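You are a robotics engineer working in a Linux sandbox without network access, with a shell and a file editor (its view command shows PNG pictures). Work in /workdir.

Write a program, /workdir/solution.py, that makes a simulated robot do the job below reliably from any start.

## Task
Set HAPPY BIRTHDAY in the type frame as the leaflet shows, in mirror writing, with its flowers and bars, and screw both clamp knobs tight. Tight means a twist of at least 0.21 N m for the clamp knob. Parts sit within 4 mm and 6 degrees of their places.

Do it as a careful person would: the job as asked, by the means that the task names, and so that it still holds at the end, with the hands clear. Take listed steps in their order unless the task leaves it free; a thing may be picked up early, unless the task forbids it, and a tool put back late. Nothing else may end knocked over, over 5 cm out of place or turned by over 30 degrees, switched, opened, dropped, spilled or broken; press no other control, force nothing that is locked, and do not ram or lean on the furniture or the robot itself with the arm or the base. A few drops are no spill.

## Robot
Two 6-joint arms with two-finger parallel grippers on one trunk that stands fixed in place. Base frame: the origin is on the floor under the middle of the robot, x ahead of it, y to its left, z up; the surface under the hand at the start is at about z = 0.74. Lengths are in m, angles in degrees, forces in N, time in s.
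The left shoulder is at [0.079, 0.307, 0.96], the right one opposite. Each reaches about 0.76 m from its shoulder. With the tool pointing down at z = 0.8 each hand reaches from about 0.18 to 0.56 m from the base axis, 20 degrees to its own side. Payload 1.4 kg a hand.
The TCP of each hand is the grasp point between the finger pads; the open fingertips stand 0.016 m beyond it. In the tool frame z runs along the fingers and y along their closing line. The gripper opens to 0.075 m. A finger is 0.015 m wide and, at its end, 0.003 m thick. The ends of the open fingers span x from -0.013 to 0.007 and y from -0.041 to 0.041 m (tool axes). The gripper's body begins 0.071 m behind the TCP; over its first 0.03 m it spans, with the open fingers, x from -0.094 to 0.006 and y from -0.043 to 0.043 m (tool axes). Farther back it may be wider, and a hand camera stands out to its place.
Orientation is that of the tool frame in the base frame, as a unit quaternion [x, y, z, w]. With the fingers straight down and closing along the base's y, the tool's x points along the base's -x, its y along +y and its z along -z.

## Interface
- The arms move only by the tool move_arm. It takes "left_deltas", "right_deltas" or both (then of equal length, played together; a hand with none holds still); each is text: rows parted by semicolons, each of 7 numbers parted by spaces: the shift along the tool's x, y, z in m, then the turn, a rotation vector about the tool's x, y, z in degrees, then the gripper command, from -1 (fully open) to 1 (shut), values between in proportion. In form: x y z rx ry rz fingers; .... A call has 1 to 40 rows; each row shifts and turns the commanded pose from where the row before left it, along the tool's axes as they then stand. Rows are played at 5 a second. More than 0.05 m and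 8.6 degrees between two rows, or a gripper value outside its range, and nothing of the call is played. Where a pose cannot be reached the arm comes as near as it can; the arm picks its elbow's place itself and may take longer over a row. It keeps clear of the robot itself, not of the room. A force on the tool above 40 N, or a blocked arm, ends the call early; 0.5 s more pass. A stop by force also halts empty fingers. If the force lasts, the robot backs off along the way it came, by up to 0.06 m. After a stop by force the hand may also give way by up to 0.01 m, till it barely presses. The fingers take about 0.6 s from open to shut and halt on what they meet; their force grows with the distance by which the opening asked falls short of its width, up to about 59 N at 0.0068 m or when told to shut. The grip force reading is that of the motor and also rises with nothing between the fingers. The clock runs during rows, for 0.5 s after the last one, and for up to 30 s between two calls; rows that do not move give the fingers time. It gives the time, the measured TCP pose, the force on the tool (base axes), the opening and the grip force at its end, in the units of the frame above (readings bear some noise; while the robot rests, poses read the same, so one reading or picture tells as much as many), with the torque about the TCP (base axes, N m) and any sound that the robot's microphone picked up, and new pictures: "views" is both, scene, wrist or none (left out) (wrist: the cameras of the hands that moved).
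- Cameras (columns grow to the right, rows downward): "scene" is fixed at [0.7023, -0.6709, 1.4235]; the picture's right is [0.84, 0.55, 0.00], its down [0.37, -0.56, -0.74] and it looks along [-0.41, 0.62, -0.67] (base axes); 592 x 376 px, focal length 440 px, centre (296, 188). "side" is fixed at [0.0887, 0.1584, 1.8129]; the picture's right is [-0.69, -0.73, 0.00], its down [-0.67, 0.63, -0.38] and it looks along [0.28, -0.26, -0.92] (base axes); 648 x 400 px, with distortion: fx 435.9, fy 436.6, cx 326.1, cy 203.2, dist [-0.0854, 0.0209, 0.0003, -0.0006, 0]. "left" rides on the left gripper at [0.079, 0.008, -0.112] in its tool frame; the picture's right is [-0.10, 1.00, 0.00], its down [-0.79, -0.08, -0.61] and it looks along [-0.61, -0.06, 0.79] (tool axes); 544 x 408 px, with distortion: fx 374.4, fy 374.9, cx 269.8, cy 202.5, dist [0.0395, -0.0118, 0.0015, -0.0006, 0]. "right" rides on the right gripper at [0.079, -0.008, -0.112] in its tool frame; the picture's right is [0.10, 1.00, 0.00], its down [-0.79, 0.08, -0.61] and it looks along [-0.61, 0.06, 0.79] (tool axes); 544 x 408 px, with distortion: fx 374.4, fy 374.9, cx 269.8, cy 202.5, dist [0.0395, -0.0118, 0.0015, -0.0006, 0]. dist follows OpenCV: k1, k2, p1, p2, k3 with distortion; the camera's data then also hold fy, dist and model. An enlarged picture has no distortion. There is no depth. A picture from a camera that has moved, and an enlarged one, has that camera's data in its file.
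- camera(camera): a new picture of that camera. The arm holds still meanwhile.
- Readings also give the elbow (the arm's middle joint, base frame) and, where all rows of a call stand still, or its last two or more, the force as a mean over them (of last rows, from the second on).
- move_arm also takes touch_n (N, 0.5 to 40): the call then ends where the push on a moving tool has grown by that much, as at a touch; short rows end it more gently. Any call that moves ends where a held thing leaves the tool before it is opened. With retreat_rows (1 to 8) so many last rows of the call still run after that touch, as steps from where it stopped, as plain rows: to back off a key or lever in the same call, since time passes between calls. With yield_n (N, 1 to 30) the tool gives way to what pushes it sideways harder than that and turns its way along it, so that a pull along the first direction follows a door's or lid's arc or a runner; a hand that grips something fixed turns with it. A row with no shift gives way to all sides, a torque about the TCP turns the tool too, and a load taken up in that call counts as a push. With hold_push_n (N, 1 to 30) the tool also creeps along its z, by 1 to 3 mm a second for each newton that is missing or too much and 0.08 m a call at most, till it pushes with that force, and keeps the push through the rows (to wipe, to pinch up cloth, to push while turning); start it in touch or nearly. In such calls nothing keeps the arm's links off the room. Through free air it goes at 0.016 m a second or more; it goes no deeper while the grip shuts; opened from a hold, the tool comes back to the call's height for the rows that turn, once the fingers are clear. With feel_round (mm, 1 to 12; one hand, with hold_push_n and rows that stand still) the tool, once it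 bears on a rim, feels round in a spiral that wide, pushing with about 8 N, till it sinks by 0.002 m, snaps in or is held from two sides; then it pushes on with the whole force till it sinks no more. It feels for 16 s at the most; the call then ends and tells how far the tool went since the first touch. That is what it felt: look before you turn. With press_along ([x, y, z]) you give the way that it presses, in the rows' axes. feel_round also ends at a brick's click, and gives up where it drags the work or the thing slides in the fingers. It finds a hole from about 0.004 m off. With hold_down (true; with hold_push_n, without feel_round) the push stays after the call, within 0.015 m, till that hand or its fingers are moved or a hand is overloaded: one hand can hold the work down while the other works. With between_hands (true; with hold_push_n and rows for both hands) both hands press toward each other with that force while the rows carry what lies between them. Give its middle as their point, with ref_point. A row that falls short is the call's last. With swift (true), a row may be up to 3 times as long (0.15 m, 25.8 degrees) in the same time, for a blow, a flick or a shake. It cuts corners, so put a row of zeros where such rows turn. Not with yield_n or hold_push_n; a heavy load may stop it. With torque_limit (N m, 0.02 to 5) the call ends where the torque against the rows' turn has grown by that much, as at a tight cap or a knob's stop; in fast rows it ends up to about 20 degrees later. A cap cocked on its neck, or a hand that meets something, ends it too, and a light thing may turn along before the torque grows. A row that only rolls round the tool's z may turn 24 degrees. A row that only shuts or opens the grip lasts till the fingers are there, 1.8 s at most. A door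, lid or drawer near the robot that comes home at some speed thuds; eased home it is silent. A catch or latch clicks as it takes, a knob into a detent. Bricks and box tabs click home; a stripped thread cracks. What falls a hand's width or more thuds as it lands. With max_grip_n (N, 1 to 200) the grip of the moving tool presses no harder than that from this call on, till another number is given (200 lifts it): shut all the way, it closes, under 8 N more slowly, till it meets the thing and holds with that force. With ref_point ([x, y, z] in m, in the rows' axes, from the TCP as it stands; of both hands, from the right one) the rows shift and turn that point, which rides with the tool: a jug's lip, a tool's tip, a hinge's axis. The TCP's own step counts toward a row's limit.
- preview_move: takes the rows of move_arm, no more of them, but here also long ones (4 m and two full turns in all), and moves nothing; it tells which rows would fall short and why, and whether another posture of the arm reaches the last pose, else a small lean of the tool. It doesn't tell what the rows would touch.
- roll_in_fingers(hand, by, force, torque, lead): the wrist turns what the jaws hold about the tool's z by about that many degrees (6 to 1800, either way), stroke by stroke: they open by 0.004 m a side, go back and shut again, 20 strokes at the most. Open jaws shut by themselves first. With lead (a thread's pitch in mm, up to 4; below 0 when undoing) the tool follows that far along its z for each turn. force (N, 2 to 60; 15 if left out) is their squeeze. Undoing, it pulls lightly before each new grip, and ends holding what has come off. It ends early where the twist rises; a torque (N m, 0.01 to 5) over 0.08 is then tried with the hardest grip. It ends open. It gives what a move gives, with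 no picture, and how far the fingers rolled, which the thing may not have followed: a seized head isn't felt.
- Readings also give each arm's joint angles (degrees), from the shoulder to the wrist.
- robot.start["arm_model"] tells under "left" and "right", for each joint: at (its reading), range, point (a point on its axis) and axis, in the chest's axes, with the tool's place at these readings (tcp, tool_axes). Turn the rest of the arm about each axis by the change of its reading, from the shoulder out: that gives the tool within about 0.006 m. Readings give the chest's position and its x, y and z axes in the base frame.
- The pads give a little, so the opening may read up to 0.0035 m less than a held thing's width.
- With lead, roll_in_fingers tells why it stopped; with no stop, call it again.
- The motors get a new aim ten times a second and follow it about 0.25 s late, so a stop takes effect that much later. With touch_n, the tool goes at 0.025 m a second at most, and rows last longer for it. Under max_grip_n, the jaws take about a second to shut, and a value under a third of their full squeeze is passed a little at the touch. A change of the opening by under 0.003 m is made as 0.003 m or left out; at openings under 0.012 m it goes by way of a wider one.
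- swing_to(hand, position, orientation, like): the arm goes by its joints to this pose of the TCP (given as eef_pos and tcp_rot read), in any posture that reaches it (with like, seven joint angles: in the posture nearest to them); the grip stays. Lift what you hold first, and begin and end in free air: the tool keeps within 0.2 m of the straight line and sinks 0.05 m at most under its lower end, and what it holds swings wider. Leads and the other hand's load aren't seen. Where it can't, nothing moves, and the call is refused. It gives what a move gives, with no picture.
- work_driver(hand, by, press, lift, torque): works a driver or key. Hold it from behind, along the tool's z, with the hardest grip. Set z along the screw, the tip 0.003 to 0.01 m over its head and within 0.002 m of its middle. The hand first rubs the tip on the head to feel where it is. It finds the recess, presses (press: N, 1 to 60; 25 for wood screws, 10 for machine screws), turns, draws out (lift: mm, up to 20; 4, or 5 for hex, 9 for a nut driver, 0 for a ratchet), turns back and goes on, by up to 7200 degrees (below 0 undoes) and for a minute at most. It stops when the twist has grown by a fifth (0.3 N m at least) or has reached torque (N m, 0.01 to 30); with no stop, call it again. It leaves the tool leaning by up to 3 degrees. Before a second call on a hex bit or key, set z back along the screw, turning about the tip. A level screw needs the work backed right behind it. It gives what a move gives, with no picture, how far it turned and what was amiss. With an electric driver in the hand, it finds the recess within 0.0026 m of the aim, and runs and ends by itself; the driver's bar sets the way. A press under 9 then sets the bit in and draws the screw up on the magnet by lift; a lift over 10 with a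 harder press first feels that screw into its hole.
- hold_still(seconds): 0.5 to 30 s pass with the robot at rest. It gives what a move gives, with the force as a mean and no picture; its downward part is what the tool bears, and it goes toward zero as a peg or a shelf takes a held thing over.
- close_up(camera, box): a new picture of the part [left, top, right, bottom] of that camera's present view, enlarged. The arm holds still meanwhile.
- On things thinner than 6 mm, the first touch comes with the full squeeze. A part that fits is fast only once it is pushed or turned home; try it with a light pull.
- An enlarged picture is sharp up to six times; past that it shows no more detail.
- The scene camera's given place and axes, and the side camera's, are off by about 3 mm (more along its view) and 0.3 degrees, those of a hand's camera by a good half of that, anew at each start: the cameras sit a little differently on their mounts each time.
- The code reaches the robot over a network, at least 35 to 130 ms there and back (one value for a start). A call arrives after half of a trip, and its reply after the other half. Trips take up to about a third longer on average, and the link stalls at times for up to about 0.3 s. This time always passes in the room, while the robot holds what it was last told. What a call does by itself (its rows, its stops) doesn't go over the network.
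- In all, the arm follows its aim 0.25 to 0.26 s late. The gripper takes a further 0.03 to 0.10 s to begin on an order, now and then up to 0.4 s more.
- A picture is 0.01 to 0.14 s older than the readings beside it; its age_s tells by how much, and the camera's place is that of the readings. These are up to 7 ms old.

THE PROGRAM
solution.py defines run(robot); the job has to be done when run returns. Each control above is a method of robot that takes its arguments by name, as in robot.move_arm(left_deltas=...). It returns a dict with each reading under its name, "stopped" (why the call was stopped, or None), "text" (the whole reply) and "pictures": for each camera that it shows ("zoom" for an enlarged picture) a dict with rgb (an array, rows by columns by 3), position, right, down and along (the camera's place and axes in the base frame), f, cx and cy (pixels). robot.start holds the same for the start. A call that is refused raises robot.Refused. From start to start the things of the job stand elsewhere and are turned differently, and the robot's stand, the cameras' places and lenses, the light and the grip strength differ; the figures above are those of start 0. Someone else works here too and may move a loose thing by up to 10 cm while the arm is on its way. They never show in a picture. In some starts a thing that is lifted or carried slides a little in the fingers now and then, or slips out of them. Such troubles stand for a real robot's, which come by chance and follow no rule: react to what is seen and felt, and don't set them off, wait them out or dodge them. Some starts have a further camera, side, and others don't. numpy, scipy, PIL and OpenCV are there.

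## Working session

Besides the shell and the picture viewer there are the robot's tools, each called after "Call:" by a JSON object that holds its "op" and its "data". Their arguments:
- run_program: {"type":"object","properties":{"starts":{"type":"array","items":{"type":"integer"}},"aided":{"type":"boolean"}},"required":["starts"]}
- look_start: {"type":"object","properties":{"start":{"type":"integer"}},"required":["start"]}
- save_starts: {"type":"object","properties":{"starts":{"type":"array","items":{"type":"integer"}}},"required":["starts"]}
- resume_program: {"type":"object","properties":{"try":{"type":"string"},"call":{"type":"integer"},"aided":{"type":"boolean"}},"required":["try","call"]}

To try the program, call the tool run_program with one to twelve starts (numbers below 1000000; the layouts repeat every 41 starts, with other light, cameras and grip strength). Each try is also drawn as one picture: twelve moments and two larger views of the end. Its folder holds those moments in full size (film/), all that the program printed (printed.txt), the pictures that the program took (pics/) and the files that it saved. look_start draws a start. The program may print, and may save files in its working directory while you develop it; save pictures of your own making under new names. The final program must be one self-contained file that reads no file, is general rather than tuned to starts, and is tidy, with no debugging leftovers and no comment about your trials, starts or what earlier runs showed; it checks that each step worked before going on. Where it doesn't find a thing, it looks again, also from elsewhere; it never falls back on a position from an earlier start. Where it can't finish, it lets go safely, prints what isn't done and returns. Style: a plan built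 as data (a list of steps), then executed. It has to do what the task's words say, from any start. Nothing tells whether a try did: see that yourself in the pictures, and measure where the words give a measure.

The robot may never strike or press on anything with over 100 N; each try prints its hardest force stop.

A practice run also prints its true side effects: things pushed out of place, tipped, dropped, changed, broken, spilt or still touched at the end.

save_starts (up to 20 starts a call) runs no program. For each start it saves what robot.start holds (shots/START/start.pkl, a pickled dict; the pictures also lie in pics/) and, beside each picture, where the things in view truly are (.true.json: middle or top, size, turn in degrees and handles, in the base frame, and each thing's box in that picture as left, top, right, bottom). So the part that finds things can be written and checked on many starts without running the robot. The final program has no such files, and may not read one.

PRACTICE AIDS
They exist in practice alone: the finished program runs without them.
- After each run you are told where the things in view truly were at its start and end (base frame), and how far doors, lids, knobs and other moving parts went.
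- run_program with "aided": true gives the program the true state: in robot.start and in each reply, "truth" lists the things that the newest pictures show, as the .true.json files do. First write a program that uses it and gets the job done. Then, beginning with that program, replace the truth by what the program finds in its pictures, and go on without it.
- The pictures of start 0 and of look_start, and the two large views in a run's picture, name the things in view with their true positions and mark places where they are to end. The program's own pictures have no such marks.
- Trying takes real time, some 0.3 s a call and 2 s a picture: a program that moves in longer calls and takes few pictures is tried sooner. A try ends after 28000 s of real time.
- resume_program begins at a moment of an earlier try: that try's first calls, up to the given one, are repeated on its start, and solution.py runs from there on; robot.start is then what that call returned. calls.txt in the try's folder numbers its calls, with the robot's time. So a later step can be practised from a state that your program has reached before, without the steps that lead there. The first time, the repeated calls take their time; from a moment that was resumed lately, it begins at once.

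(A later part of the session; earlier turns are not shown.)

```bash
cd /workdir; cat src/d_world.py
```

```text
# ---------------------------------------------------------------- what is where

MOUNT, ZERO, FLEX, LASH, LENS, LOCAL = range(6)
ARM_DOUBT = np.array([spread(3, 1), np.array([1.5, 1.5, 2, 2.5, 2.5, 3]) * DEG, np.array([0, .06, .06, .3, .3, .3]) * DEG,
                      np.full(6, 0.05 * DEG), spread(1.7, 0.2), np.full(6, 0.08 * DEG)])
PLAY = np.array([0.17, 0.05, 0.04, 0.09, 0.1, 0.07]) * DEG
LYING_FLAT = np.r_[20 * MM, 20 * MM, 0.15 * MM, 0.15 * DEG, 0.15 * DEG, 30 * DEG]
ROWS = ('*HAPPY*', 'BIRTHDAY')
STOCK = Counter(''.join(ROWS), bar=2, clamp=1, knob=2)
LEAST_SHARE = {'frame': 0.45, 'clamp': 0.55, 'bar': 0.65, 'knob': 0.5, **dict.fromkeys(WIDTH, 0.6)}
WEIGHT = {'bar': 0.3, 'knob': 0.5, 'clamp': 1.5}
GATE, TABLE_FRONT = 35, 0.235


@dataclass(eq=False)
class Thing:
    kind: str
    T: np.ndarray
    merit: float = 0.0
    missed: int = 0
    placed: bool = False
    place: np.ndarray = None
    failures: tuple = ()

    @property
    def sure(self):
        return self.placed or (self.merit > LEAST_SHARE[self.kind] + 0.08 and not self.missed)

    @property
    def shape(self):
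        return SHAPES[self.kind]

    @property
    def middle(self):
        return apply(self.T, self.shape.middle)

    @property
    def solids(self):
        return self.shape.solids.at(self.T)


def likenesses(kind, T, near):
    """Of the poses in which a thing at T looks the same, the one most like near."""
    if kind == 'knob':
        return T @ turn(heading(inv(T) @ near) * Z)
    return T @ turn(np.pi * Z) if kind in TWO_WAYS and T[:3, 0] @ near[:3, 0] < 0 else T


def convincing(kind, fit, least_shown, hemmed_in=False):
    """Whether a fit shows the thing. Among other wood, a block shows little but its letter."""
    return (fit is not None and (fit.share > LEAST_SHARE[kind] or (hemmed_in and fit.inked > 0.72))
            and fit.shown > least_shown and fit.count >= 15)


class World:
    """A Kalman filter over the poses of the things and the errors of the arms and their cameras."""

    def __init__(self):
        self.cov, self.slots, self.errors = np.zeros((0, 0)), {}, {}
        self.things, self.frame, self.easel, self.grey, self.joints = [], None, Solids([]), {}, {}
        self.frame_guess, self.found_at, self.held = None, [], dict.fromkeys(SIDE)
        for hand in SIDE:
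            self.errors[hand] = np.zeros((6, 6))
            self.errors[hand][LASH] = PLAY
            self.renew(hand, ARM_DOUBT.ravel())

    def renew(self, key, doubt):
        """Forget how sure the filter was about key."""
        if key not in self.slots:
            self.slots[key] = len(self.cov) + np.arange(len(doubt))
            self.cov = np.pad(self.cov, (0, len(doubt)))
        i = self.slots[key]
        self.cov[i], self.cov[:, i] = 0, 0
        self.cov[i, i] = doubt ** 2

    def add(self, thing, doubt=LYING_FLAT):
        if thing not in self.things:
            self.things.append(thing)
        self.renew(thing, doubt)
        return thing

    def remove(self, thing):
        if thing not in self.things:
            return
        self.things.remove(thing)
        gone = self.slots.pop(thing)
        self.cov = np.delete(np.delete(self.cov, gone, 0), gone, 1)
        self.slots = {key: i - 6 * (i[0] > gone[0]) for key, i in self.slots.items()}

    def loosen(self, thing, mm, degrees):
        i = self.slots[thing][[0, 1, 5]]
        self.cov[i, i] += np.array([mm * MM, mm * MM, degrees * DEG]) ** 2

    def loose(self, kind):
        return [thing for thing in self.things if thing.kind == kind and thing.sure and not thing.placed]

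    def lacking(self):
        return STOCK - Counter(thing.kind for thing in [*self.things, *self.held.values()] if thing and thing.sure)

    def in_frame(self, T):
        return inv(self.frame.T) @ T

    def load(self, hand):
        return WEIGHT.get(self.held[hand].kind, 0.1) if self.held[hand] else 0.0

    def solids(self, without=(), near=None, within=0.0):
        return Solids.join([self.easel] + [thing.solids for thing in self.things if thing not in without and (
            near is None or np.linalg.norm(thing.T[:2, 3] - near[:2]) < within + thing.shape.radius)])

    @property
    def cruise(self):
        """The height at which the hand and its load pass over everything on the table."""
        return max([TABLE + STUD_TOP] + [apply(thing.T, thing.shape.corners)[:, 2].max() for thing in self.things]) + 14 * MM

    def floor(self, p):
        inside = self.frame is not None and (abs(apply(inv(self.frame.T), p)[:2]) < INSIDE).all()
        return TABLE + BED * inside

    # The arms as they truly stand.

    def note_joints(self, hand, q, lash):
        if hand in self.joints:
            moved = abs(q - self.joints[hand][0])
            keep = np.exp(-moved.max() / (15 * DEG)) * np.where(moved > 0.15 * DEG, 0.85, 0.99)
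            i = self.slots[hand].reshape(6, 6)[LOCAL]
            self.errors[hand][LOCAL] *= keep
            self.cov[i] *= keep[:, None]
            self.cov[:, i] *= keep
            self.cov[i, i] += ARM_DOUBT[LOCAL] ** 2 * (1 - keep ** 2)
        self.joints[hand] = q, lash

    def mount(self, hand):
        return nudge(shift(shoulder(hand)), self.errors[hand][MOUNT]) @ shift(-shoulder(hand))

    def bends(self, hand, q, lash):
        e = self.errors[hand]
        return e[ZERO] + e[FLEX] * weight_torques(hand, q, self.load(hand)) - e[LASH] * lash + e[LOCAL]

    def angles(self, hand):
        q, lash = self.joints[hand]
        return q + self.bends(hand, q, lash)

    def tool(self, hand):
        return self.mount(hand) @ fk(hand, self.angles(hand))

    def angles_for(self, hand, T):
        return ik(hand, inv(self.mount(hand)) @ T)

    def strain(self, hand, T):
        q = self.angles_for(hand, T)
        read = q - self.errors[hand][ZERO]
        gap = stand_gap(fk(hand, read))
        cost = strain(read) + (np.maximum(0, 0.025 - gap) / 0.007) ** 2
        return np.where((q[..., 2] > BEND + 12 * DEG) & (gap > 0.004), cost, np.inf)

    def lens(self, hand):
        return nudge(HAND_CAMERA[hand], self.errors[hand][LENS])

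    def aim(self, view):
        """Give the view its camera's pose; return how that pose depends on the filter's state."""
        hand = view.hand
        tool, (q, lash) = self.tool(hand), self.joints[hand]
        view.T = tool @ self.lens(hand)
        J = carry(view.eye - tool[:3, 3]) @ jacobian(hand, self.angles(hand))
        return np.hstack([carry(view.eye - shoulder(hand)), J, J * weight_torques(hand, q, self.load(hand)), -J * lash,
                          np.kron(np.eye(2), tool[:3, :3]), J])

    # Learning from pictures.

    def relation(self, view, thing):
        """State indices, their effect on the pose in which the view sees the thing, and that pose's covariance."""
        J = self.aim(view)
        J = np.hstack([np.eye(6), -carry(thing.T[:3, 3] - view.eye) @ J])
        i = np.r_[self.slots[thing], self.slots[view.hand]]
        return i, J, J @ self.cov[np.ix_(i, i)] @ J.T

    def absorb(self, view, thing, fit):
        """Take a fit in, unless it disagrees with what is known."""
        i, J, S = self.relation(view, thing)
        sight, rough = thing.middle - view.eye, {'knob': 3, 'clamp': 2}.get(thing.kind, 1)
        noise = np.diag(spread(0.15 * rough, 0.15 * rough * MM / thing.shape.radius / DEG) ** 2)
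        noise[:3, :3] += np.outer(sight, sight) * (0.15 * rough * MM / thing.shape.radius) ** 2
        r = offset(thing.T, likenesses(thing.kind, fit.T, thing.T))
        r = r + np.linalg.solve(fit.info + np.diag(spread(100, 60) ** -2), fit.pull)
        gain = np.linalg.solve(np.eye(6) + fit.info @ (S + noise), fit.info)
        if r @ gain @ r > GATE:
            return False
        cross = self.cov[:, i] @ J.T
        step = cross @ gain @ r
        self.cov -= cross @ ((gain + gain.T) / 2) @ cross.T
        for key, slot in self.slots.items():
            if isinstance(key, Thing):
                key.T = nudge(key.T, step[slot])
            else:
                self.errors[key] += step[slot].reshape(self.errors[key].shape)
        self.aim(view)
        thing.missed = 0
        if thing.kind not in WIDTH or unit(view.eye - thing.middle)[2] > LEGIBLE:
            thing.merit = max(thing.merit, fit.share * fit.shown * min(1, 0.4 + 0.6 * view.detail(thing.middle)))
        return True

    def prepare(self, view):
        """Place the view's camera and balance its colours on the bare table."""
        self.aim(view)
        pixels = grid(*[np.linspace(4, n - 5, 40) for n in view.size])
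        points = view.on_plane(pixels, TABLE)
        bare = ((points[:, :2] > (0.28, -0.5)) & (points[:, :2] < (0.7, 0.5))).all(1) & (view.sample(view.free, pixels) > 0)
        bare[bare] = ~self.solids().hide(points[bare], view.eye, 5 * MM)
        if bare.sum() > 60 or view.hand not in self.grey:
            self.grey[view.hand] = np.median(view.sample(view.rgb, pixels[bare] if bare.any() else pixels), 0) + 1.0
        view.balance(self.grey[view.hand])

    def around(self, T, kind, without):
        return self.solids(without, T[:3, 3], SHAPES[kind].radius + 0.06)

    def track(self, view, thing, most_play):
        """Fit a known thing near where it is expected; return whether it was there."""
        if view.detail(thing.middle) < 0.4 or view.shows(apply(thing.T, thing.shape.edges[:, :3])).sum() < 30:
            return False
        S = self.relation(view, thing)[2]
        play = 2.5 * np.sqrt(S.diagonal()[:3].max() + S[5, 5] * thing.shape.radius ** 2)
        if play > most_play:
            return False
        fit = fit_edges(view, thing.shape, thing.T, 2 * S + np.diag(spread(0.4, 0.3 * MM / thing.shape.radius / DEG) ** 2), play,
                        self.around(thing.T, thing.kind, [thing]))
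        least_shown = (0.25 if play < 5 * MM else 0.5) * (0.4 if thing.shape.radius > 0.05 else 1)
        return convincing(thing.kind, fit, least_shown, thing.placed) and self.absorb(view, thing, fit)

    def fit_freely(self, view, thing):
        """The pose in which the view shows a thing if it need not lie flat; None if it is not there."""
        tilt = min(10 * DEG, 4 * MM / thing.shape.radius)
        doubt = self.relation(view, thing)[2] + np.diag(np.r_[2 * MM, 2 * MM, 4 * MM, tilt, tilt, tilt / 2] ** 2)
        fit = fit_edges(view, thing.shape, thing.T, doubt, 8 * MM, self.around(thing.T, thing.kind, [thing]))
        return fit.T if convincing(thing.kind, fit, 0.3, thing.placed) else None

    def fit_guess(self, view, kind, T, aimed, rivals):
        """Fit a guess that was made for the table's height, with the camera thought to be at aimed."""
        top = SHAPES[kind].corners[:, 2].max()
        T = view.T @ inv(aimed) @ T
        pixel = view.pixels(apply(T, top * Z)[None])
        floor = self.floor(view.on_plane(pixel, TABLE + BED + top)[0])
        T = flat(*view.on_plane(pixel, floor + top)[0, :2], heading(T), floor)
        play = 4 * MM if kind in WIDTH else 9 * MM
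        probe = self.add(Thing(kind, T), np.r_[play / 2, play / 2, LYING_FLAT[2:5], 4 * DEG])
        S = self.relation(view, probe)[2]
        self.remove(probe)
        return fit_edges(view, SHAPES[kind], T, S + np.diag(spread(0.5, 0.5) ** 2), play, self.around(T, kind, rivals))

    def take_guess(self, view, options, aimed, seen, only_known):
        """Fit the best of these (score, kind, pose) guesses at one spot, and match it with a known thing or add it."""
        spot = (view.T @ inv(aimed) @ options[0][2])[:3, 3]
        rivals = [t for t in self.things if t is not self.frame and np.linalg.norm(t.T[:2, 3] - spot[:2]) < 0.018]
        if any(t in seen for t in rivals):
            return
        fits = [(score, kind, self.fit_guess(view, kind, T, aimed, rivals)) for score, kind, T in options[:3]
                if score > max(0.66, options[0][0] - 0.1)]
        fits = [(score + fit.share, kind, fit) for score, kind, fit in fits if convincing(kind, fit, 0.85 if kind in WIDTH else 0.7)]
        if not fits:
            return
        _, kind, fit = max(fits, key=lambda entry: entry[0])
        spot = fit.T[:3, 3]
        known = [t for t in self.things if t.kind == kind and t not in seen and np.linalg.norm(t.T[:3, 3] - spot) < 0.08]
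        thing = next((t for t in sorted(known, key=lambda t: np.linalg.norm(t.T[:3, 3] - spot)) if self.absorb(view, t, fit)), None)
        if thing is None:
            if only_known or (kind in WIDTH and unit(view.eye - spot)[2] < LEGIBLE + 0.05):
                return
            if any(t.placed or (t.kind != kind and t.merit > fit.share and not t.missed) for t in rivals):
                return
            thing = self.add(Thing(kind, flat(*spot[:2], heading(fit.T), self.floor(spot))))
            if not self.absorb(view, thing, fit):
                return self.remove(thing)
            for rival in rivals:
                self.remove(rival)
        seen.add(thing)

    def find_bars(self, view, kind, seen):
        size, aimed = BAR if kind == 'bar' else CLAMP, view.T

        def wanted(points):
            return ~self.easel.hide(points, view.eye, 0.01) & (self.frame.solids.gap(points - 0.01 * Z) > 0.002)

        for T in find_rectangles(view, 0.7 * size[2], [size[:2]], np.arange(0, 180, 3) * DEG, kind == 'bar', wanted):
            top = apply(T, grid(np.linspace(-0.07, 0.07, 15), [-0.003, 0.003], [0.7 * size[2]]))
            shown = top[view.shows(top) & ~self.easel.hide(top, view.eye, 0.01)]
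            if len(shown) < 20 or Solids.join(t.solids for t in self.things if t in seen or t.placed).gap(top).min() < 0:
                continue
            _, red, yellow = tints(view.sample(view.colour, view.pixels(shown)))
            on_table = top[:, 0].min() > self.frame.T[0, 3] - TABLE_FRONT
            if on_table and np.mean(red > 0.2 if kind == 'bar' else (red < 0.2) & (yellow < 0.25)) > 0.8:
                self.take_guess(view, [(0.7, kind, T)], aimed, seen, False)

    def find_frame(self, view):
        """Seek the frame. Its parallel edges also fit a rail's width off, so it is taken only once it wins clearly."""
        def fits(guesses):
            found = [fit_edges(view, SHAPES['frame'], T, np.diag(spread(6, 2) ** 2), 7 * MM, Solids([])) for T in guesses]
            return sorted((fit for fit in found if fit is not None and fit.shown > 0.45), key=lambda fit: -fit.share)

        outlines, turns = [2 * INSIDE, 2 * (INSIDE + RAIL)], np.arange(-15, 16, 2.5) * DEG
        found = fits(find_rectangles(view, RAIL_TOP, outlines, turns, False, lambda p: abs(p[:, 1]) < 0.4)[:3])
        found = found and fits(found[0].T @ shift(d * RAIL) for d in grid([-1, 0, 1], [-1, 0, 1], [0]))
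        if found and found[0].share > 0.6:
            best = found[0]
            self.frame_guess = flat(*best.T[:2, 3], heading(best.T))
            rivals = [fit.share for fit in found if np.linalg.norm(offset(fit.T, best.T)[:2]) > RAIL / 2]
            if best.shown > 0.5 and best.share > 0.14 + max(rivals + [0.62]):
                self.frame = self.add(Thing('frame', self.frame_guess, placed=True))
                if not self.absorb(view, self.frame, best):
                    self.frame = self.remove(self.frame)

    def observe(self, view):
        """Learn from a prepared view; return the things that it showed."""
        seen = set()

        def track_all(most_play):
            for thing in sorted(self.things, key=lambda t: (t is not self.frame, -view.detail(t.middle))):
                if thing not in seen and self.track(view, thing, most_play):
                    seen.add(thing)

        def wanted(point):
            known = Solids.join(t.solids for t in self.things if t in seen or t.placed)
            return not self.easel.hide(point[None], view.eye, 0.015)[0] and known.gap(point[None] - 0.008 * Z)[0] > 0.002

        track_all(10 * MM)
        for only_known in (True, False, False)[len(seen) > 1:]:
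            aimed = view.T
            for options in find_small_things(view, wanted):
                self.take_guess(view, options, aimed, seen, only_known)
            track_all(25 * MM)
            if not only_known and np.linalg.norm(offset(aimed, view.T)[3:]) < DEG:
                break
        if self.frame is None:
            self.find_frame(view)
        else:
            self.weed(view, seen)
        return seen

    def weed(self, view, seen):
        """Note the things that are not where they were, seek the long ones anew, and forget what is not there."""
        for thing in [t for t in self.things if t not in seen and not t.placed]:
            top = apply(thing.T, thing.shape.corners[thing.shape.corners[:, 2] > 0.01] * [1.1, 1.1, 1])
            clear = view.shows(top) & ~self.around(thing.T, thing.kind, [thing]).hide(top, view.eye, 0)
            thing.missed += bool(seen) and clear.mean() > 0.8 and view.detail(thing.middle) > 0.9
        for kind in ('bar', 'clamp'):
            if kind in self.lacking():
                self.find_bars(view, kind, seen)
        for thing in [t for t in self.things if t.missed > 1 or (not t.sure and STOCK[t.kind] and not self.lacking()[t.kind])]:
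            self.remove(thing)

    def strays(self, view):
        """Points on the table where the view shows wood or brass that no known thing accounts for."""
        above = view.from_above(TABLE, 5 * MM, 0.3)
        if above is None:
            return np.zeros((0, 3))
        points, colour, seen = above
        _, red, yellow = tints(colour)
        points = points[cv2.erode((seen & (red + yellow > 0.4) & (yellow > 0.15)).astype(np.uint8), np.ones((2, 2))) > 0]
        known = Solids.join(thing.solids for thing in self.things if thing.sure)
        return points[~known.hide(points, view.eye, 7 * MM) & ~self.easel.hide(points, view.eye, 0.02)]
```

```bash
cd /workdir; cat src/e_arm.py
```

```text
# ---------------------------------------------------------------- moving an arm

FULL_OPENING = 0.075
# A joint that moves one way stays behind its aim by  way * (a + b |torque|) + c own weight's torque + d + e load's torque.
FRICTION = np.array([[.27, 0, 0, 0, 0], [.4, .1, -.03, 0, -.7], [.45, .06, 0, 0, -.7]] + [[.58, .13, 0, 0, -5]] * 3) * DEG
FRICTION_DOUBT = np.array([[.1, 0, 0, .03, 0], [.2, .04, .06, .1, .4], [.2, .05, .06, .1, .4]] + [[.2, .1, .15, .08, 3]] * 3) * DEG
SCATTER = np.array([0.12, 0.25, 0.28, 0.14, 0.14, 0.14]) * DEG
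JOINT_SETS = np.array(list(itertools.product((False, True), repeat=6)))


class Trouble(Exception):
    """A step did not go as it should."""


def eased(n):
    """n rising shares of a way, slow at both ends."""
    pace = np.minimum(1, np.minimum(np.arange(n) + 1, n - np.arange(n) - 0.4) / 2.5)
    return np.cumsum(pace) / pace.sum()


class Arm:
    """One arm. Poses given to it are true poses; it makes up for the joints' errors, play and friction."""

    def __init__(self, robot, world, hand):
        self.robot, self.world, self.hand = robot, world, hand
        self.friction = FRICTION.copy()
        self.friction_cov = np.array([np.diag(d ** 2) for d in FRICTION_DOUBT])
        self.opening, self.view = FULL_OPENING, None
        self.grasp = self.first_grasp = self.held_width = self.dropped = None
        self.grasp_share, self.command_known = 0.0, False
        self.q, self.lash = None, np.zeros(6)
        self.read(robot.start)
        self.command = fk(hand, self.q)

    @property
    def tool(self):
        return self.world.tool(self.hand)

    @property
    def held(self):
        return self.world.held[self.hand]

    def read(self, reply):
        q = np.array(reply[self.hand + '_joint angles'])[[0, 1, 3, 4, 5, 6]] * DEG
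        J = jacobian(self.hand, q)[:3]
        miss = reply[self.hand + '_eef_pos'] - fk(self.hand, q)[:3, 3]
        q = q + J.T @ np.linalg.solve(J @ J.T + 0.02 * np.eye(3), miss)
        if self.q is not None:
            self.lash = np.clip(self.lash + (q - self.q) / PLAY, -1, 1)
        self.q, self.width, self.reply = q, reply[self.hand + '_grip_width'], reply
        self.world.note_joints(self.hand, q, self.lash)

    def drag_terms(self, q, way):
        own, whole = [weight_torques(self.hand, q, load) for load in (0, self.world.load(self.hand))]
        return np.c_[way, way * abs(whole), own, np.ones(6), whole - own]

    def learn_friction(self, way):
        behind, all_terms = ik(self.hand, self.command) - self.q, self.drag_terms(self.q, way)
        if abs(way * (behind - (all_terms * self.friction).sum(1))).max() > 2 * DEG:
            self.command_known = False
        for j, terms in enumerate(all_terms if self.command_known else ()):
            self.friction_cov[j, 3, 3] += (0.15 * SCATTER[j]) ** 2
            miss, gain = behind[j] - terms @ self.friction[j], self.friction_cov[j] @ terms
            if way[j]:
                doubt = terms @ gain + SCATTER[j] ** 2 + miss ** 2 / 4
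                self.friction[j] += gain * miss / doubt
                self.friction_cov[j] -= np.outer(gain, gain) / doubt

    def send(self, poses, rest=0, **options):
        """Play commanded poses as rows, then rest rows; a row that falls short is the last."""
        rows, fingers, before = [], 1 - 2 * self.opening / FULL_OPENING, self.command
        for T in poses:
            step = inv(before) @ T
            spin = rotvec(step[:3, :3])
            n = int(max(np.linalg.norm(step[:3, 3]) / 0.048, np.linalg.norm(spin) / (8.4 * DEG))) + 1
            rows += [[*(step[:3, 3] @ rot(spin * k / n) / n), *(spin / n / DEG), fingers] for k in range(n)]
            before = T
        rows += [[0, 0, 0, 0, 0, 0, fingers]] * rest
        self.command = before
        for k in range(0, len(rows), 40):
            text = ';'.join(' '.join(f'{v:.7f}' for v in row) for row in rows[k:k + 40])
            self.read(self.robot.move_arm(**{self.hand + '_deltas': text}, **options))
            if self.reply['stopped'] or 'out of reach' in self.reply['text']:
                self.command, self.command_known = fk(self.hand, self.q), False
                break
        reason = self.reply['stopped']
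        if self.held and (self.width < self.held_width / 2 or 'left the tool' in (reason or '')):
            self.dropped, self.world.held[self.hand] = self.held.kind, None
            raise Trouble(f'the {self.dropped} slipped from the fingers')
        if reason:
            raise Trouble(f'the {self.hand} arm was {reason}')

    def swing(self, q):
        """Go by the joints to these readings; afterwards the commanded pose is known exactly."""
        T = fk(self.hand, q)
        self.robot.swing_to(hand=self.hand, position=T[:3, 3].tolist(), orientation=Rotation.from_matrix(T[:3, :3]).as_quat().tolist(),
                            like=(np.insert(q, 2, 0) / DEG).tolist())
        self.command, self.command_known = T, True
        self.send([], rest=2)

    def follow(self, path, rest=2, touching=False, **options):
        """Lead the true joint angles through path, aiming ahead of each joint by its friction."""
        before, q, way, ways, aims = self.world.angles(self.hand), self.q, np.zeros(6), [], []
        start, roam = self.q, abs(np.array(path) - before).max(0)
        for angles in path:
            way = np.where((abs(angles - before) > 0.004 * DEG) & (roam > 0.06 * DEG), np.sign(angles - before), way)
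            lash = np.where(way == 0, self.lash, way)
            q = angles - self.world.bends(self.hand, q + angles - before, lash)
            if not aims:
                aims.append(start + (self.drag_terms(start, 0.8 * way) * self.friction).sum(1))
            aims.append(q + (self.drag_terms(q, way) * self.friction).sum(1))
            ways.append(way)
            before = angles
        lowest = np.maximum(LOW + DEG, [-9, -9, BEND + 8 * DEG, -9, -9, -9])
        self.send([fk(self.hand, np.clip(aim, lowest, HIGH - DEG)) for aim in aims], rest, **options)
        last = np.vstack([start, *path])[-4:]
        sure = (way * (self.q - start) > 0.3 * DEG) & (np.array(ways[-3:]) == way).all(0)
        self.lash = np.where(abs(last[-1] - last[0]) > 0.5 * DEG, way, self.lash) if len(path) > 3 else self.lash
        self.world.joints[self.hand] = self.q, self.lash
        if not touching:
            self.learn_friction(way * sure)

    def glide(self, *goals, pace=10 * MM, **options):
        """Move the tool along straight lines through these poses."""
        T, path = self.tool, []
        for goal in goals:
            d = offset(T, goal)
            n = int(max(np.linalg.norm(d[:3]) / pace, np.linalg.norm(d[3:]) / (0.35 * DEG * pace / MM))) + 2
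            path += [self.world.angles_for(self.hand, nudge(T, d * share)) for share in eased(n)]
            T = goal
        self.follow(path, **options)

    def settle(self, goal, tolerance, point=np.zeros(3), tries=4, **options):
        """Trim the pose until the tool's point is within tolerance (a nudge) of where goal has it.

        Each joint that is moved brings its own scatter, so only the most useful ones are; one that sticks is urged harder.
        """
        urge = np.zeros(6)
        for attempt in range(tries + 1):
            T, angles = self.tool, self.world.angles(self.hand)
            miss = offset(T @ shift(point), goal @ shift(point)) / tolerance
            J = carry(T[:3, :3] @ point) @ jacobian(self.hand, angles) / tolerance[:, None]
            choices = []
            for used in JOINT_SETS:
                A = J * used
                step = np.linalg.solve(A.T @ A + np.eye(6) / (8 * DEG) ** 2, A.T @ miss)
                choices.append((((miss - A @ step) ** 2).sum() + 0.5 * ((A * SCATTER) ** 2).sum(), step))
            step = min(choices, key=lambda choice: choice[0])[1]
            if abs(miss).max() < 1 or attempt == tries or not step.any():
                return abs(miss).max()
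            urge *= urge * step > 0
            self.follow([angles + (step + urge) * share for share in ((0.6, 1) if abs(step).max() > DEG else (1,))], rest=1, **options)
            stuck = (self.world.angles(self.hand) - angles) * step < 0.3 * step ** 2
            urge = stuck * np.clip(urge + 0.7 * step, -0.8 * DEG, 0.8 * DEG)

    def bulk(self):
        """Points on the hand and on what it holds, in the tool's frame."""
        points = hand_points(self.opening, self.width)
        return np.vstack([points, apply(self.grasp, self.held.shape.corners)]) if self.held else points

    def route(self, q0, q1):
        """Joint angles from q0 to q1 that pass just over the things on the table; None if something is in the way."""
        mount, zero, points = self.world.mount(self.hand), self.world.errors[self.hand][ZERO], self.bulk()

        def gap(q):
            return min(self.world.easel.gap(apply(mount @ fk(self.hand, q), points)).min(), stand_gap(fk(self.hand, q - zero)))

        poses = mount @ fk(self.hand, np.linspace(q0, q1, 9))
        length = max(max(np.linalg.norm(d[:3]) / 0.045, np.linalg.norm(d[3:]) / (8 * DEG)) for d in map(offset, poses, poses[1:]))
        low, high = [apply(T, points)[:, 2].min() for T in (poses[0], poses[-1])]
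        margin = min(0.014, gap(q0) - 0.004, gap(q1) - 0.004)
        path = []
        for share in eased(int(8 * length) + 4):
            q = q0 + (q1 - q0) * share
            T = mount @ fk(self.hand, q)
            lift = low + (high - low) * share - apply(T, points)[:, 2].min()
            lifted = shift(lift * Z) @ T
            if lift > 0 or np.isfinite(self.world.strain(self.hand, lifted)):
                q = self.world.angles_for(self.hand, lifted)
            if gap(q) < margin:
                return None
            path.append(q)
        return path

    def rise(self):
        """Lift the hand till it is above everything on the table."""
        goal = self.above(self.tool)
        if (goal - self.tool)[2, 3] > 6 * MM:
            self.glide(goal, rest=1)
        self.resync()

    def resync(self):
        """In free air, make the commanded pose known again."""
        if not self.command_known and stand_gap(self.command) > 0.02:
            with suppress(self.robot.Refused):
                self.swing(self.q)

    def travel(self, goal):
        """Go through free air to a pose above the things, if need be drawing the hand in on the way."""
        self.rise()
        hand, base = self.hand, shoulder(self.hand) * [1, 1, 0]
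        q0, q1 = self.world.angles(hand), self.world.angles_for(hand, goal)
        azimuth = -SIDE[hand] * np.clip((q0[0] + q1[0]) / 2, -40 * DEG, 50 * DEG)
        middles = [np.r_[ik(hand, downward(base + rot(azimuth * Z) @ p, azimuth))[:5], (q0[5] + q1[5]) / 2] for p in ([.36, 0, .86], [.32, 0, 1])]
        drawn = [[self.world.angles_for(hand, shift(d * unit((base - T[:3, 3]) * [1, 1, 0])) @ T) for T in (self.tool, goal)] for d in (0.08, 0.16)]
        detours = [[]] + [[q] for q in [*middles, *drawn[0], *drawn[1]]] + [[a, q, b] for (a, b), q in itertools.product(drawn, middles)]
        for vias in detours:
            poses = [self.world.mount(hand) @ fk(hand, q) for q in vias]
            if all(np.isfinite(self.world.strain(hand, T)) and self.world.easel.gap(apply(T, self.bulk())).min() > 0.012 for T in poses):
                legs = [self.route(a, b) for a, b in zip([q0, *vias], [*vias, q1])]
                if None not in legs:
                    self.follow(sum(legs, []))
                    if np.linalg.norm(offset(self.tool, goal)[:3]) < 0.03:
                        return self.resync()
                    break
        raise Trouble(f'no free way for the {hand} arm')

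    def home(self):
        s = SIDE[self.hand]
        return downward([0.21, 0.45 * s, 0.98], 45 * DEG * s)

    @property
    def parked(self):
        return np.linalg.norm(offset(self.tool, self.home())[:3]) < 0.04

    def park(self):
        if not self.parked:
            self.travel(self.home())

    def above(self, T):
        """T, raised till the hand and its load are over everything on the table."""
        return raised(T, max(0, self.world.cruise - apply(T, self.bulk())[:, 2].min()))

    def blind_view(self):
        """What the camera could see past the shut fingers, for planning a look."""
        view = View(self.robot.start['pictures'][self.hand], self.hand)
        view.T = HAND_CAMERA[self.hand]
        view.cover(np.vstack([FINGER, FINGER * [1, -1, 1]]))
        view.cover(prism(rectangle(0.096, 0.14, (-0.042, 0)), -0.09, -0.056))
        return view

    def take(self, thing, grasp):
        self.world.held[self.hand], self.grasp, self.first_grasp, self.grasp_share, self.held_width = thing, grasp, grasp, 0.0, self.width

    def fingers(self, opening, **options):
        self.opening = float(np.clip(opening, 0, FULL_OPENING))
        if opening:
            self.world.held[self.hand] = None
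        self.send([], rest=1, **options)
```

```bash
cd /workdir; cat src/f_plan.py
```

```text
# ---------------------------------------------------------------- choosing a grip and a way in

TIP = np.array([0.001, 0, FINGERTIP])
FINGER_BODY = Solids.around(FINGER[:8], FINGER[4:])
RELAY_COST, SWITCH_COST, TURN_COST = 7, 1, 25


@dataclass
class Grip:
    """The tool's pose in a thing's own axes, and the thing's width between the fingers.

    A rough grip may turn the thing against the pads, and only serves to take it to a better place on the table.
    """
    T: np.ndarray
    width: float
    cost: float
    rough: bool = False


@dataclass
class Seat:
    """Where a thing goes, in the frame's axes: poses in free air, poses in touch, and how it lies when let go.

    The fingers open by release each, and then shove it that far toward the far rail.
    """
    clear: list
    touch: list
    home: np.ndarray
    release: float
    axis: np.ndarray = None
    shove: float = 0.0
    stud: bool = False


@dataclass
class Stroke:
    """The shut fingers of a hand, turned as T, go from start to end; that moves a thing by way."""
    cost: float
    hand: str = None
    T: np.ndarray = None
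    start: np.ndarray = None
    end: np.ndarray = None
    way: np.ndarray = None


@dataclass
class Move:
    """A thing at T is taken to a seat, or, with none, to wherever its grasp then allows."""
    cost: float
    thing: Thing
    T: np.ndarray
    hand: str
    grip: Grip
    seat: Seat
    opening: float = None


def gripping_faces(kind):
    """For each way to close on an upright thing: the turn, the width, places along it (mm) and the fingertips' height."""
    if kind == 'knob':
        return [(yaw * DEG, 2 * KNOB_RADIUS, [0], KNOB_HEAD + 2 * MM) for yaw in range(0, 180, 15)]
    if kind == 'clamp':
        return [(0, HANDLE[1], [0], CLAMP[2] + 6 * MM), (np.pi / 2, HANDLE[0], [0], CLAMP[2] + 5 * MM)]
    if kind == 'bar':
        return [(0, BAR[1], [0, -20, 20, -40, 40], 7 * MM)]
    return [(0, DEPTH, [0, -2, -4], WOOD - 9.5 * MM), (np.pi / 2, WIDTH[kind], [0], WOOD - 11 * MM)]


def exact_grips(kind):
    slide = 20 if kind == 'bar' else 3
    return [Grip(downward([x * MM, 0, z], yaw + back, lean * DEG) @ shift(-TIP), width, ((lean - 12) / 25) ** 2 + (x / slide) ** 2 / 2)
            for yaw, width, places, z in gripping_faces(kind) for x, back, lean in itertools.product(places, (0, np.pi), range(-10, 45, 10))]


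def pinch_lines(kind):
    """The ways across a thing that is not round, however it lies: the line, the width and its middle."""
    middle = SHAPES[kind].middle
    if kind == 'clamp':
        return ([(axis, HANDLE @ axis, (CLAMP[2] + HANDLE[2] / 2) * Z) for axis in (X, Y)]
                + [(axis, CLAMP @ axis, [x, 0, CLAMP[2] / 2]) for axis in (Y, Z) for x in (-0.025, 0.025)])
    if kind == 'bar':
        return [(axis, BAR @ axis, middle + x * X) for axis in (Y, Z) for x in (0, -0.035, 0.035)]
    return [(X, WIDTH[kind], middle), (Y, DEPTH, middle), (Z, RELIEF, middle)]


def squared(grasp, kind, width):
    """A rough grasp once the pads have turned the thing flat against them; the opening tells which faces they hold."""
    line = grasp[1, :3]
    level = unit(line * [1, 1, 0])
    options = [(level, width)] if kind == 'knob' else [(axis * np.copysign(1, axis @ line), across) for axis, across, _ in pinch_lines(kind)]
    if kind in WIDTH:
        options.append((level, np.hypot(WIDTH[kind], DEPTH) - 2 * MM))
    axis, _ = min(options, key=lambda option: abs(option[1] - width - MM) / (8 * MM) - option[0] @ line)
    spin = np.cross(grasp[:3, :3] @ axis, Y)
    return turn(unit(spin + 1e-12) * np.arccos(min(1, axis @ line)), TIP) @ grasp


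def rough_grips(kind):
    faces = [(*face, 0) for face in gripping_faces(kind)]
    skews, tilts = [0] if kind == 'knob' else [0, -8, 8, -16, 16], [0, -12, 12]
    if kind in WIDTH:
        faces = [(yaw, width, [0, 6 - (WIDTH[kind] + DEPTH - width) / 2 / MM], z, 0) for yaw, width, _, z, _ in faces]
        faces += [(s * np.arctan2(WIDTH[kind], DEPTH), np.hypot(WIDTH[kind], DEPTH), [0], WOOD - 9 * MM, 2) for s in (-1, 1)]
        faces += [(0, DEPTH, [0], WOOD - 4.5 * MM, 3)]
    elif kind != 'knob':
        width = (BAR if kind == 'bar' else CLAMP)[1]
        faces += [(0, width, [-66, -52, 52, 66] + [-32, 32] * (kind == 'clamp'), 8 * MM, 0)]
        skews, tilts = [0, -4, 4], [0, -10, 10, -20, 20, -28, 28]
    options = []
    for yaw, width, places, z, cost in faces:
        for x, back, skewed, tilt, lean in itertools.product(places, (0, 180), skews, tilts, [*range(-35, 45, 7), 46, 50]):
            T = (flat(0, 0, yaw + back * DEG, z + max(0, abs(tilt) - 12) * 0.15 * MM) @ flat(x * MM, 0, skewed * DEG, 0)
                 @ turn(tilt * DEG * X) @ downward(np.zeros(3), 0, lean * DEG))
            awry = (skewed / 12) ** 2 + (tilt / 9) ** 2 + abs(x) / 4 if kind in WIDTH else (skewed / 3) ** 2 + (tilt / 12) ** 2 + abs(x) / 30
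            options.append(Grip(T @ shift(-TIP), width + 0.2 * MM * (abs(skewed) + abs(tilt)), cost + awry + (lean / 40) ** 2, True))
    return options


def any_grips(thing):
    """Grips for a thing that lies anyhow, in groups that differ only in how deep the fingers reach."""
    R, groups = thing.T[:3, :3], []
    if thing.kind == 'knob':
        level = np.arctan2(R[2, 1], R[2, 0]) + np.pi / 2
        lines = [(rot((level + a * DEG) * Z)[:, 0], 2 * KNOB_RADIUS, (KNOB_HEAD + KNOB_TOP) / 2 * Z) for a in range(0, 180, 45)]
    else:
        lines = pinch_lines(thing.kind)
    for (axis, width, centre), sign, lean in itertools.product(lines, (1, -1), (-36, -28, -15, 0, 15, 30, 40, 46, 52)):
        if abs(R[2] @ axis) < 0.72:
            down = unit(axis * (R[2] @ axis) - R[2])
            T = pose(np.c_[np.cross(sign * axis, down), sign * axis, down], centre) @ turn(-lean * DEG * Y)
            groups.append([Grip(T @ shift(depth * MM * Z - TIP), width, cost + (lean / 50) ** 2, True)
                           for depth, cost in ((4, 0), (1, 1), (-2.5, 4), (-6, 9))])
    return groups


def awkwardness(points):
    """How far these points lie outside the part of the table where the hands work well."""
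    far = np.min([np.linalg.norm((points - shoulder(hand))[..., :2], axis=-1) for hand in SIDE], 0)
    return np.maximum(0, far - 0.55) + np.maximum(0, 0.28 - points[..., 0])


GRIPS = {kind: exact_grips(kind) for kind in STOCK}


def block_seat(x, y, gap, height, shove):
    """A block goes in tipped back, so that the far finger clears the bar, and slides up to its right neighbour."""
    home = flat(x - 1.5 * MM, y, -np.pi / 2, BED)
    tipped = turn(-20 * DEG * Y, home[:3, 3] - DEPTH / 2 * X) @ home
    clear, touch = [(0, gap, 24 * MM), (0, gap, height)], [(0, -3 * MM, height), (0, -2.5 * MM, -MM)]
    return Seat(*[[shift(p) @ tipped for p in points] for points in (clear, touch)], shift(1.5 * MM * X) @ home, 7 * MM, X, shove)


def bar_seat(x, gap, shove):
    """A bar goes in right end first, slides up to the side rail and is levelled."""
    home = flat(x - gap, 0, np.pi / 2, BED)
    corner = home[:3, 3] - [BAR[1] / 2, INSIDE[1] - 1 * MM, 0]
    clear, touch = [(0, 5, 24, 5), (0, 5, 3, 5)], [(0, -4, 2, 5), (0, -3.5, -1, 0)]
    return Seat(*[[shift(np.array(p[:3]) * MM) @ turn(p[3] * DEG * X, corner) @ turn(-15 * DEG * Y, corner) @ home for p in points]
                  for points in (clear, touch)], shift(gap * bool(shove) * X) @ home, 3.5 * MM, X, shove)


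def clamp_seat(x):
    """The clamp bar is slid up level to the type, above the studs' posts, then goes down like a spacing bar."""
    home = flat(x, 0, np.pi / 2, BED)
    corner = home[:3, 3] - [0, INSIDE[1] - 1 * MM, 0]
    back = (STUDS[0, 0] + 2.3 * MM - x + CLAMP[1] / 2) / 2 / MM
    clear = [(back, 5, 30, 0), (back, 5, 17, 0)]
    touch = [(3.5, 5, 16, 0), (2, 5, -0.5, 4.8), (1.5, -5, 0, 4.8), (1.5, -4.5, -2, 0)]
    return Seat(*[[shift(np.array(p[:3]) * MM) @ turn(p[3] * DEG * X, corner) @ home for p in points] for points in (clear, touch)],
                home, 3 * MM)


def knob_seat(stud, yaw=0.0):
    """A knob is brought over its stud and pressed lightly onto it."""
    top = flat(*stud, yaw, STUD_TOP)
    return Seat([shift(z * MM * Z) @ top for z in (10, 3)], [shift(-8 * MM * Z) @ top], shift(-3 * MM * Z) @ top, 6 * MM, stud=True)


def table_seat(home, held=None):
    """A place on the table; the thing may be let go tilted, as held, to drop back on its face."""
    held = home if held is None else held
    return Seat([shift(10 * MM * Z) @ held], [shift(-1.5 * MM * Z) @ held], home, 6 * MM)


class Planner:
    def __init__(self, world):
        self.world = world

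    def crowding(self, tools, openings, thing):
        """A cost for the hand's nearness to anything but this thing at these poses."""
        world, gap = self.world, 1.0
        centre = tools[-1][:3, 3]
        room = world.solids([thing], centre, 0.2)
        corners = np.vstack([apply(t.T, t.shape.corners) for t in world.things if t is not thing])
        corners = corners[np.linalg.norm(corners - centre, axis=1) < 0.08]
        for T, opening in itertools.product(tools, openings):
            points = apply(T, hand_points(opening))
            body = points[:len(HAND_POINTS)]
            local = apply(inv(T), corners)
            local[:, 1] = abs(local[:, 1]) - opening / 2
            gap = min(gap, room.gap(points).min(), points[:, 2].min() - TABLE, body[:, 2].min() - TABLE - 0.008,
                      room.gap(body).min() - 0.005, FINGER_BODY.gap(local).min(initial=1))
        return np.inf if gap < -2 * MM else (max(0, 3.5 * MM - gap) / (1.5 * MM)) ** 2

    def taking(self, T, grip, thing):
        """The cost of the hand's way down to a thing at T, and how wide it opens for that."""
        tools = [raised(T @ grip.T, z) for z in (0.02, 0.01, 0)]
        options, shut = [], self.crowding(tools[2:], [grip.width], thing)
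        for spare, cost in ((0.018, 0), (0.011, 2), (0.007, 6)):
            if not options or min(options)[0] > cost:
                options.append((max(shut, self.crowding(tools, [grip.width + spare], thing)) + cost, grip.width + spare))
        return min(options)

    def putting(self, seat, grip, thing):
        frame = self.world.frame.T
        last = seat.touch[-1]
        rest = pose(last[:3, :3], last[:3, 3] + (seat.home[:3, 3] - last[:3, 3]) * [0, 1, 0] + MM * Z)
        return max(self.crowding([frame @ T @ grip.T for T in seat.clear], [grip.width], thing),
                   self.crowding([frame @ rest @ grip.T], [grip.width, grip.width + 2 * seat.release], thing))

    def reach(self, hand, poses, options):
        """Strain of the arm for each of the thing's poses (first axes) and grips (last axis), there and above."""
        tools = poses[..., None, :, :] @ np.array([grip.T for grip in options])
        return np.maximum(self.world.strain(hand, tools), self.world.strain(hand, raised(tools, 0.03)))

    def swivel(self, hand, stud, tool):
        """The longest clockwise turn, from one heading to another, of a knob on this stud with the tool so placed on it."""
        yaws = np.arange(360, -360, -4) * DEG
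        poses = self.world.frame.T @ np.array([flat(*stud, yaw, POST_TOP + 8 * MM) for yaw in yaws])
        costs = self.reach(hand, poses, [Grip(tool, 0, 0)])[:, 0]
        run = max((list(run) for free, run in itertools.groupby(range(len(yaws)), lambda k: costs[k] < 4) if free), key=len, default=[0])
        return yaws[run[0]], yaws[run[-1]]

    def final_grips(self, hand, thing, seat):
        """The cost of each grip for bringing the thing into its seat with this hand."""
        options, frame = GRIPS[thing.kind], self.world.frame.T
        if seat.stud:
            leans = {round(grip.T[2, 0], 3): grip.T for grip in options}
            sweeps = {lean: -np.diff(self.swivel(hand, seat.home[:2, 3], T))[0] for lean, T in leans.items()}
            return np.array([20 / sweep + 4 * abs(grip.T[2, 0]) if (sweep := sweeps[round(grip.T[2, 0], 3)]) > 1 else np.inf for grip in options])
        costs = 2 * self.reach(hand, frame @ np.array(seat.clear + seat.touch), options).max(0)
        for k, grip in enumerate(options):
            if seat.axis is not None and abs((seat.home @ grip.T)[:3, 1] @ seat.axis) < 0.9:
                costs[k] = np.inf
            if np.isfinite(costs[k]):
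                costs[k] += grip.cost + self.putting(seat, grip, thing)
        return costs

    def seat_cost(self, kind, seat):
        return min(self.final_grips(hand, Thing(kind, None), seat).min() for hand in SIDE)

    def free_spots(self, thing):
        """Poses on the table, among the other things, with room around them."""
        world = self.world
        area = ConvexHull([t.T[:2, 3] for t in world.things] + world.found_at).equations
        spots = grid(np.arange(0.2, 0.7, 0.025), np.arange(-0.5, 0.55, 0.025), [TABLE])
        spots = spots[(spots[:, :2] @ area[:, :2].T + area[:, 2]).max(1) < -0.005]
        room = world.solids([thing])
        gaps = room.gap(spots + 4 * MM * Z)
        poses = np.array([flat(x, y, yaw) for (x, y, _), yaw in
                          itertools.product(spots[gaps >= min(0.036, np.percentile(gaps, 90))], np.arange(0, 360, 30) * DEG)])
        if thing.shape.radius > 0.05:
            gaps = np.array([room.gap(apply(T, np.linspace([-0.085, 0, 0.004], [0.085, 0, 0.004], 9))).min() for T in poses])
            poses = poses[gaps >= min(0.024, np.percentile(gaps, 98))]
        return poses

    def relays(self, thing, T, hand, options, spots, onward):
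        """Moves of a thing at T to one of these spots, from each of which it costs onward to go on."""
        costs = self.reach(hand, T, options) + [grip.cost for grip in options]
        moves = []
        for k in np.flatnonzero(np.isfinite(costs)):
            totals = costs[k] + onward + self.reach(hand, spots, [options[k]])[:, 0] + 4 * np.linalg.norm(spots[:, :3, 3] - T[:3, 3], axis=1)
            moves += [Move(RELAY_COST + totals[i], thing, T, hand, options[k], table_seat(self.world.in_frame(spots[i])))
                      for i in np.argsort(totals)[:12:4] if np.isfinite(totals[i])]
        return moves

    def plan(self, things, seat, busy):
        """The best next move for one of these things: into the seat, or to a place on the table that suits it better."""
        kind = things[0].kind
        final = {hand: self.final_grips(hand, things[0], seat) + SWITCH_COST * (hand != busy) for hand in SIDE}
        options, moves = GRIPS[kind], []
        starts = [(thing, thing.T @ turn(yaw * Z)) for thing in things for yaw in (0, np.pi)[:1 + (kind in TWO_WAYS)]]
        for (thing, T), hand in itertools.product(starts, SIDE):
            costs = self.reach(hand, T, options) + final[hand]
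            moves += [Move(cost, thing, T, hand, grip, seat) for cost, grip in zip(costs, options) if np.isfinite(cost)]
        best, least = self.cheapest(moves, seat), min(costs.min() for costs in final.values())
        if best is None or best.cost > RELAY_COST + least:
            spots = self.free_spots(things[0])
            onward = np.min([(self.reach(hand, spots, options) + final[hand]).min(1) for hand in SIDE], 0)
            moves = [move for (thing, T), hand in itertools.product(starts, SIDE) for move in self.relays(thing, T, hand, options, spots, onward)]
            best = self.cheapest(moves, seat, best)
        if best is None or best.cost > 3 * RELAY_COST + least:
            best = self.cheapest([move for thing in things for move in self.rough_moves(thing, 2.5 * RELAY_COST + least)], seat, best)
        return best

    def rough_moves(self, thing, onward=0.0):
        options, moves = rough_grips(thing.kind), []
        for hand in SIDE:
            costs = self.reach(hand, thing.T, options) + [grip.cost for grip in options]
            moves += [Move(costs[k] + onward, thing, thing.T, hand, options[k], None) for k in np.argsort(costs)[:200] if np.isfinite(costs[k])]
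        return moves

    def set_downs(self, thing, hand, grip, spots, here):
        """Seats on the table for a thing in this grip, with their costs: the nearer to upright it comes to lie, the cheaper."""
        seats, kind = [], thing.kind
        remoteness = 4 * np.linalg.norm(spots[:, :3, 3] - here, axis=1) + 100 * awkwardness(spots[:, :3, 3] - 0.02 * X)
        for rank, R in attitudes(kind):
            tilts = [a * R @ grip.T[:3, 1] for a in (0, -12, 12, -22, 22)] + [a * X for a in (-38, 38) if kind == 'bar' and not rank]
            for tilt in tilts:
                held = lying(kind, rot(tilt * DEG) @ R)
                tool = held @ grip.T
                if tool[2, 2] < -0.55 and apply(tool, HAND_POINTS)[:, 2].min() > 0.01:
                    costs = self.reach(hand, spots @ held, [grip])[:, 0] + remoteness + TURN_COST * rank + tilt @ tilt / 11 ** 2
                    seats += [(costs[i], table_seat(self.world.in_frame(spots[i]) @ lying(kind, R), self.world.in_frame(spots[i]) @ held))
                              for i in np.argsort(costs)[:20:4] if np.isfinite(costs[i])]
        return seats

    def righting(self, thing):
        """The best move to bring a fallen thing to the table, upright or nearer to it."""
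        moves, spots = [], self.free_spots(thing)
        for group, hand in itertools.product(any_grips(thing), SIDE):
            costs = self.reach(hand, thing.T, group) + [grip.cost for grip in group]
            totals = [cost + self.taking(thing.T, grip, thing)[0] if np.isfinite(cost) else cost for cost, grip in zip(costs, group)]
            k = np.argmin(totals)
            if np.isfinite(totals[k]):
                moves += [Move(costs[k] + cost, thing, thing.T, hand, group[k], seat)
                          for cost, seat in self.set_downs(thing, hand, group[k], spots, thing.middle)]
        return self.cheapest(moves, None)

    def cheapest(self, moves, seat, best=None):
        """The best of these moves once the room for the hand is reckoned in."""
        for move in sorted(moves, key=lambda move: move.cost):
            if best is not None and move.cost > best.cost:
                break
            extra, move.opening = self.taking(move.T, move.grip, move.thing)
            R = (move.T @ move.grip.T)[:3, :3]
            extra += sum(5 * np.exp(-(rotvec(R.T @ failed) ** 2).sum() / (20 * DEG) ** 2) for failed in move.thing.failures[1:])
            relay = move.seat is not None and move.seat is not seat and np.isfinite(extra)
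            move.cost += extra + (self.putting(move.seat, move.grip, move.thing) if relay else 0)
            if move.cost < (best.cost if best else np.inf):
                best = move
        return best

    def takeable(self, thing):
        """The least cost of gripping a thing where it lies."""
        options = GRIPS[thing.kind]
        moves = [Move(cost, thing, thing.T, hand, grip, None) for hand in SIDE
                 for cost, grip in zip(self.reach(hand, thing.T, options), options) if np.isfinite(cost)]
        return getattr(self.cheapest(moves, None), 'cost', np.inf)

    def best_stroke(self, strokes, touched):
        """The best of these strokes once the room for the hand is reckoned in."""
        best = Stroke(np.inf)
        for stroke in sorted(strokes, key=lambda stroke: stroke.cost)[:400]:
            if stroke.cost < best.cost:
                stroke.cost += self.crowding([shift(stroke.start + z * Z) @ stroke.T for z in (0.015, 0)], [0], touched)
                if touched:
                    stroke.cost += self.crowding([shift(p) @ stroke.T for p in ((stroke.start + stroke.end) / 2, stroke.end)], [0], touched)
                best = min(best, stroke, key=lambda stroke: stroke.cost)
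        return best

    def stroke_strain(self, hand, turns, *places):
        """The arm's greatest strain with each of these turns at these places."""
        tools = np.array([turns] * len(places))
        for stack, place in zip(tools, places):
            stack[:, :3, 3] += place
        return self.world.strain(hand, tools).max(0)

    def pushing(self, start, end):
        way = unit(end - start)
        turns = np.array([turn(-tilt * np.cross(Z, way)) @ downward(np.zeros(3), np.arctan2(way[1], way[0]) + yaw, lean) @ shift(-TIP)
                          for tilt, yaw, lean in grid([10, 20, 30, 40], [-90, 0, 90, 180], range(-10, 45, 10)) * DEG])
        return self.best_stroke([Stroke(cost + 3 * (1 + T[2, 2]), hand, T, start, end) for hand in SIDE
                                 for cost, T in zip(self.stroke_strain(hand, turns, start, end, start + 0.025 * Z), turns)], None)

    def free_ways(self, thing):
        """For each direction in which a thing can slide to a handier place: the way, and a cost that falls with the gain."""
        room, ways = self.world.solids([thing]), []
        rim = apply(thing.T, thing.shape.edges[:, :3]) * [1, 1, 0] + (TABLE + 3 * MM) * Z
        least = min(4 * MM, room.gap(rim).min() - MM)
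        for yaw in np.arange(0, 360, 10) * DEG:
            steps = np.arange(1, 7)[:, None] * 7 * MM * rot(yaw * Z)[:, 0]
            free = list(itertools.takewhile(lambda way: room.gap(rim + way).min() > least, steps))
            costs = [400 * (awkwardness(thing.middle + way) - awkwardness(thing.middle)) + 200 * max(0, 0.02 - room.gap(rim + way).min())
                     for way in free]
            ways += [(way, cost) for way, cost in zip(free, costs) if cost == min(costs) and awkwardness(thing.middle + way) < awkwardness(thing.middle) - 4 * MM]
        return ways

    def sweeping(self, thing):
        """The best stroke to sweep a thing to a handier place, hooking it or pushing it aside with the shut fingers."""
        fingers, strokes = hand_points(0)[len(HAND_POINTS):], []
        fingers, backs = fingers[fingers[:, 2] > -0.04], np.arange(0, 64, 2) * MM
        top, ways = apply(thing.T, thing.shape.corners)[:, 2].max(), self.free_ways(thing)
        for hand, depth in itertools.product(SIDE, np.array([6, 11, 16]) * MM):
            out = thing.middle - shoulder(hand)
            turns = np.array([downward(np.zeros(3), np.arctan2(out[1], out[0]) + yaw, lean) @ turn(roll * Z) for yaw, lean, roll in
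                              grid(range(-30, 31, 10), [20, 30, 40, 46, 50, 54, 57, 60, 63], [0, -45, 45, -75, 75, -90, 90]) * DEG])
            turns[:, :3, 3] = -turns[:, :3, :3] @ TIP + 9 * MM * unit(turns[:, :3, 2] * [1, 1, 0])
            through = np.r_[thing.middle[:2], max(top - depth, TABLE + 4 * MM)]
            turns[:, 2, 3] -= [apply(T, fingers)[:, 2].min() for T in turns]
            turns = turns[np.isfinite(self.stroke_strain(hand, turns, through))
                          & [apply(T, HAND_POINTS)[:, 2].min() + through[2] > TABLE + 7 * MM for T in turns]]
            for way, gain in ways if len(turns) else ():
                points = np.array([apply(T, fingers) for T in turns])[:, None] + (through - backs[:, None] * unit(way))[:, None]
                gaps = thing.solids.gap(points.reshape(-1, 3)).reshape(points.shape[:-1]).min(-1)
                touch, clear = [backs[(gaps > gap).argmax(1)] for gap in (0, 3.5 * MM)]
                starts, ends = through - clear[:, None] * unit(way), through - touch[:, None] * unit(way) + way
                costs = self.stroke_strain(hand, turns, starts, ends, starts + 0.03 * Z) + gain + ((clear - touch) / (7 * MM)) ** 2 + 0.015 / depth
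                strokes += [Stroke(costs[k], hand, turns[k], starts[k], ends[k], way) for k in np.flatnonzero(np.isfinite(costs) & (clear > touch))]
        return self.best_stroke(strokes, thing)
```

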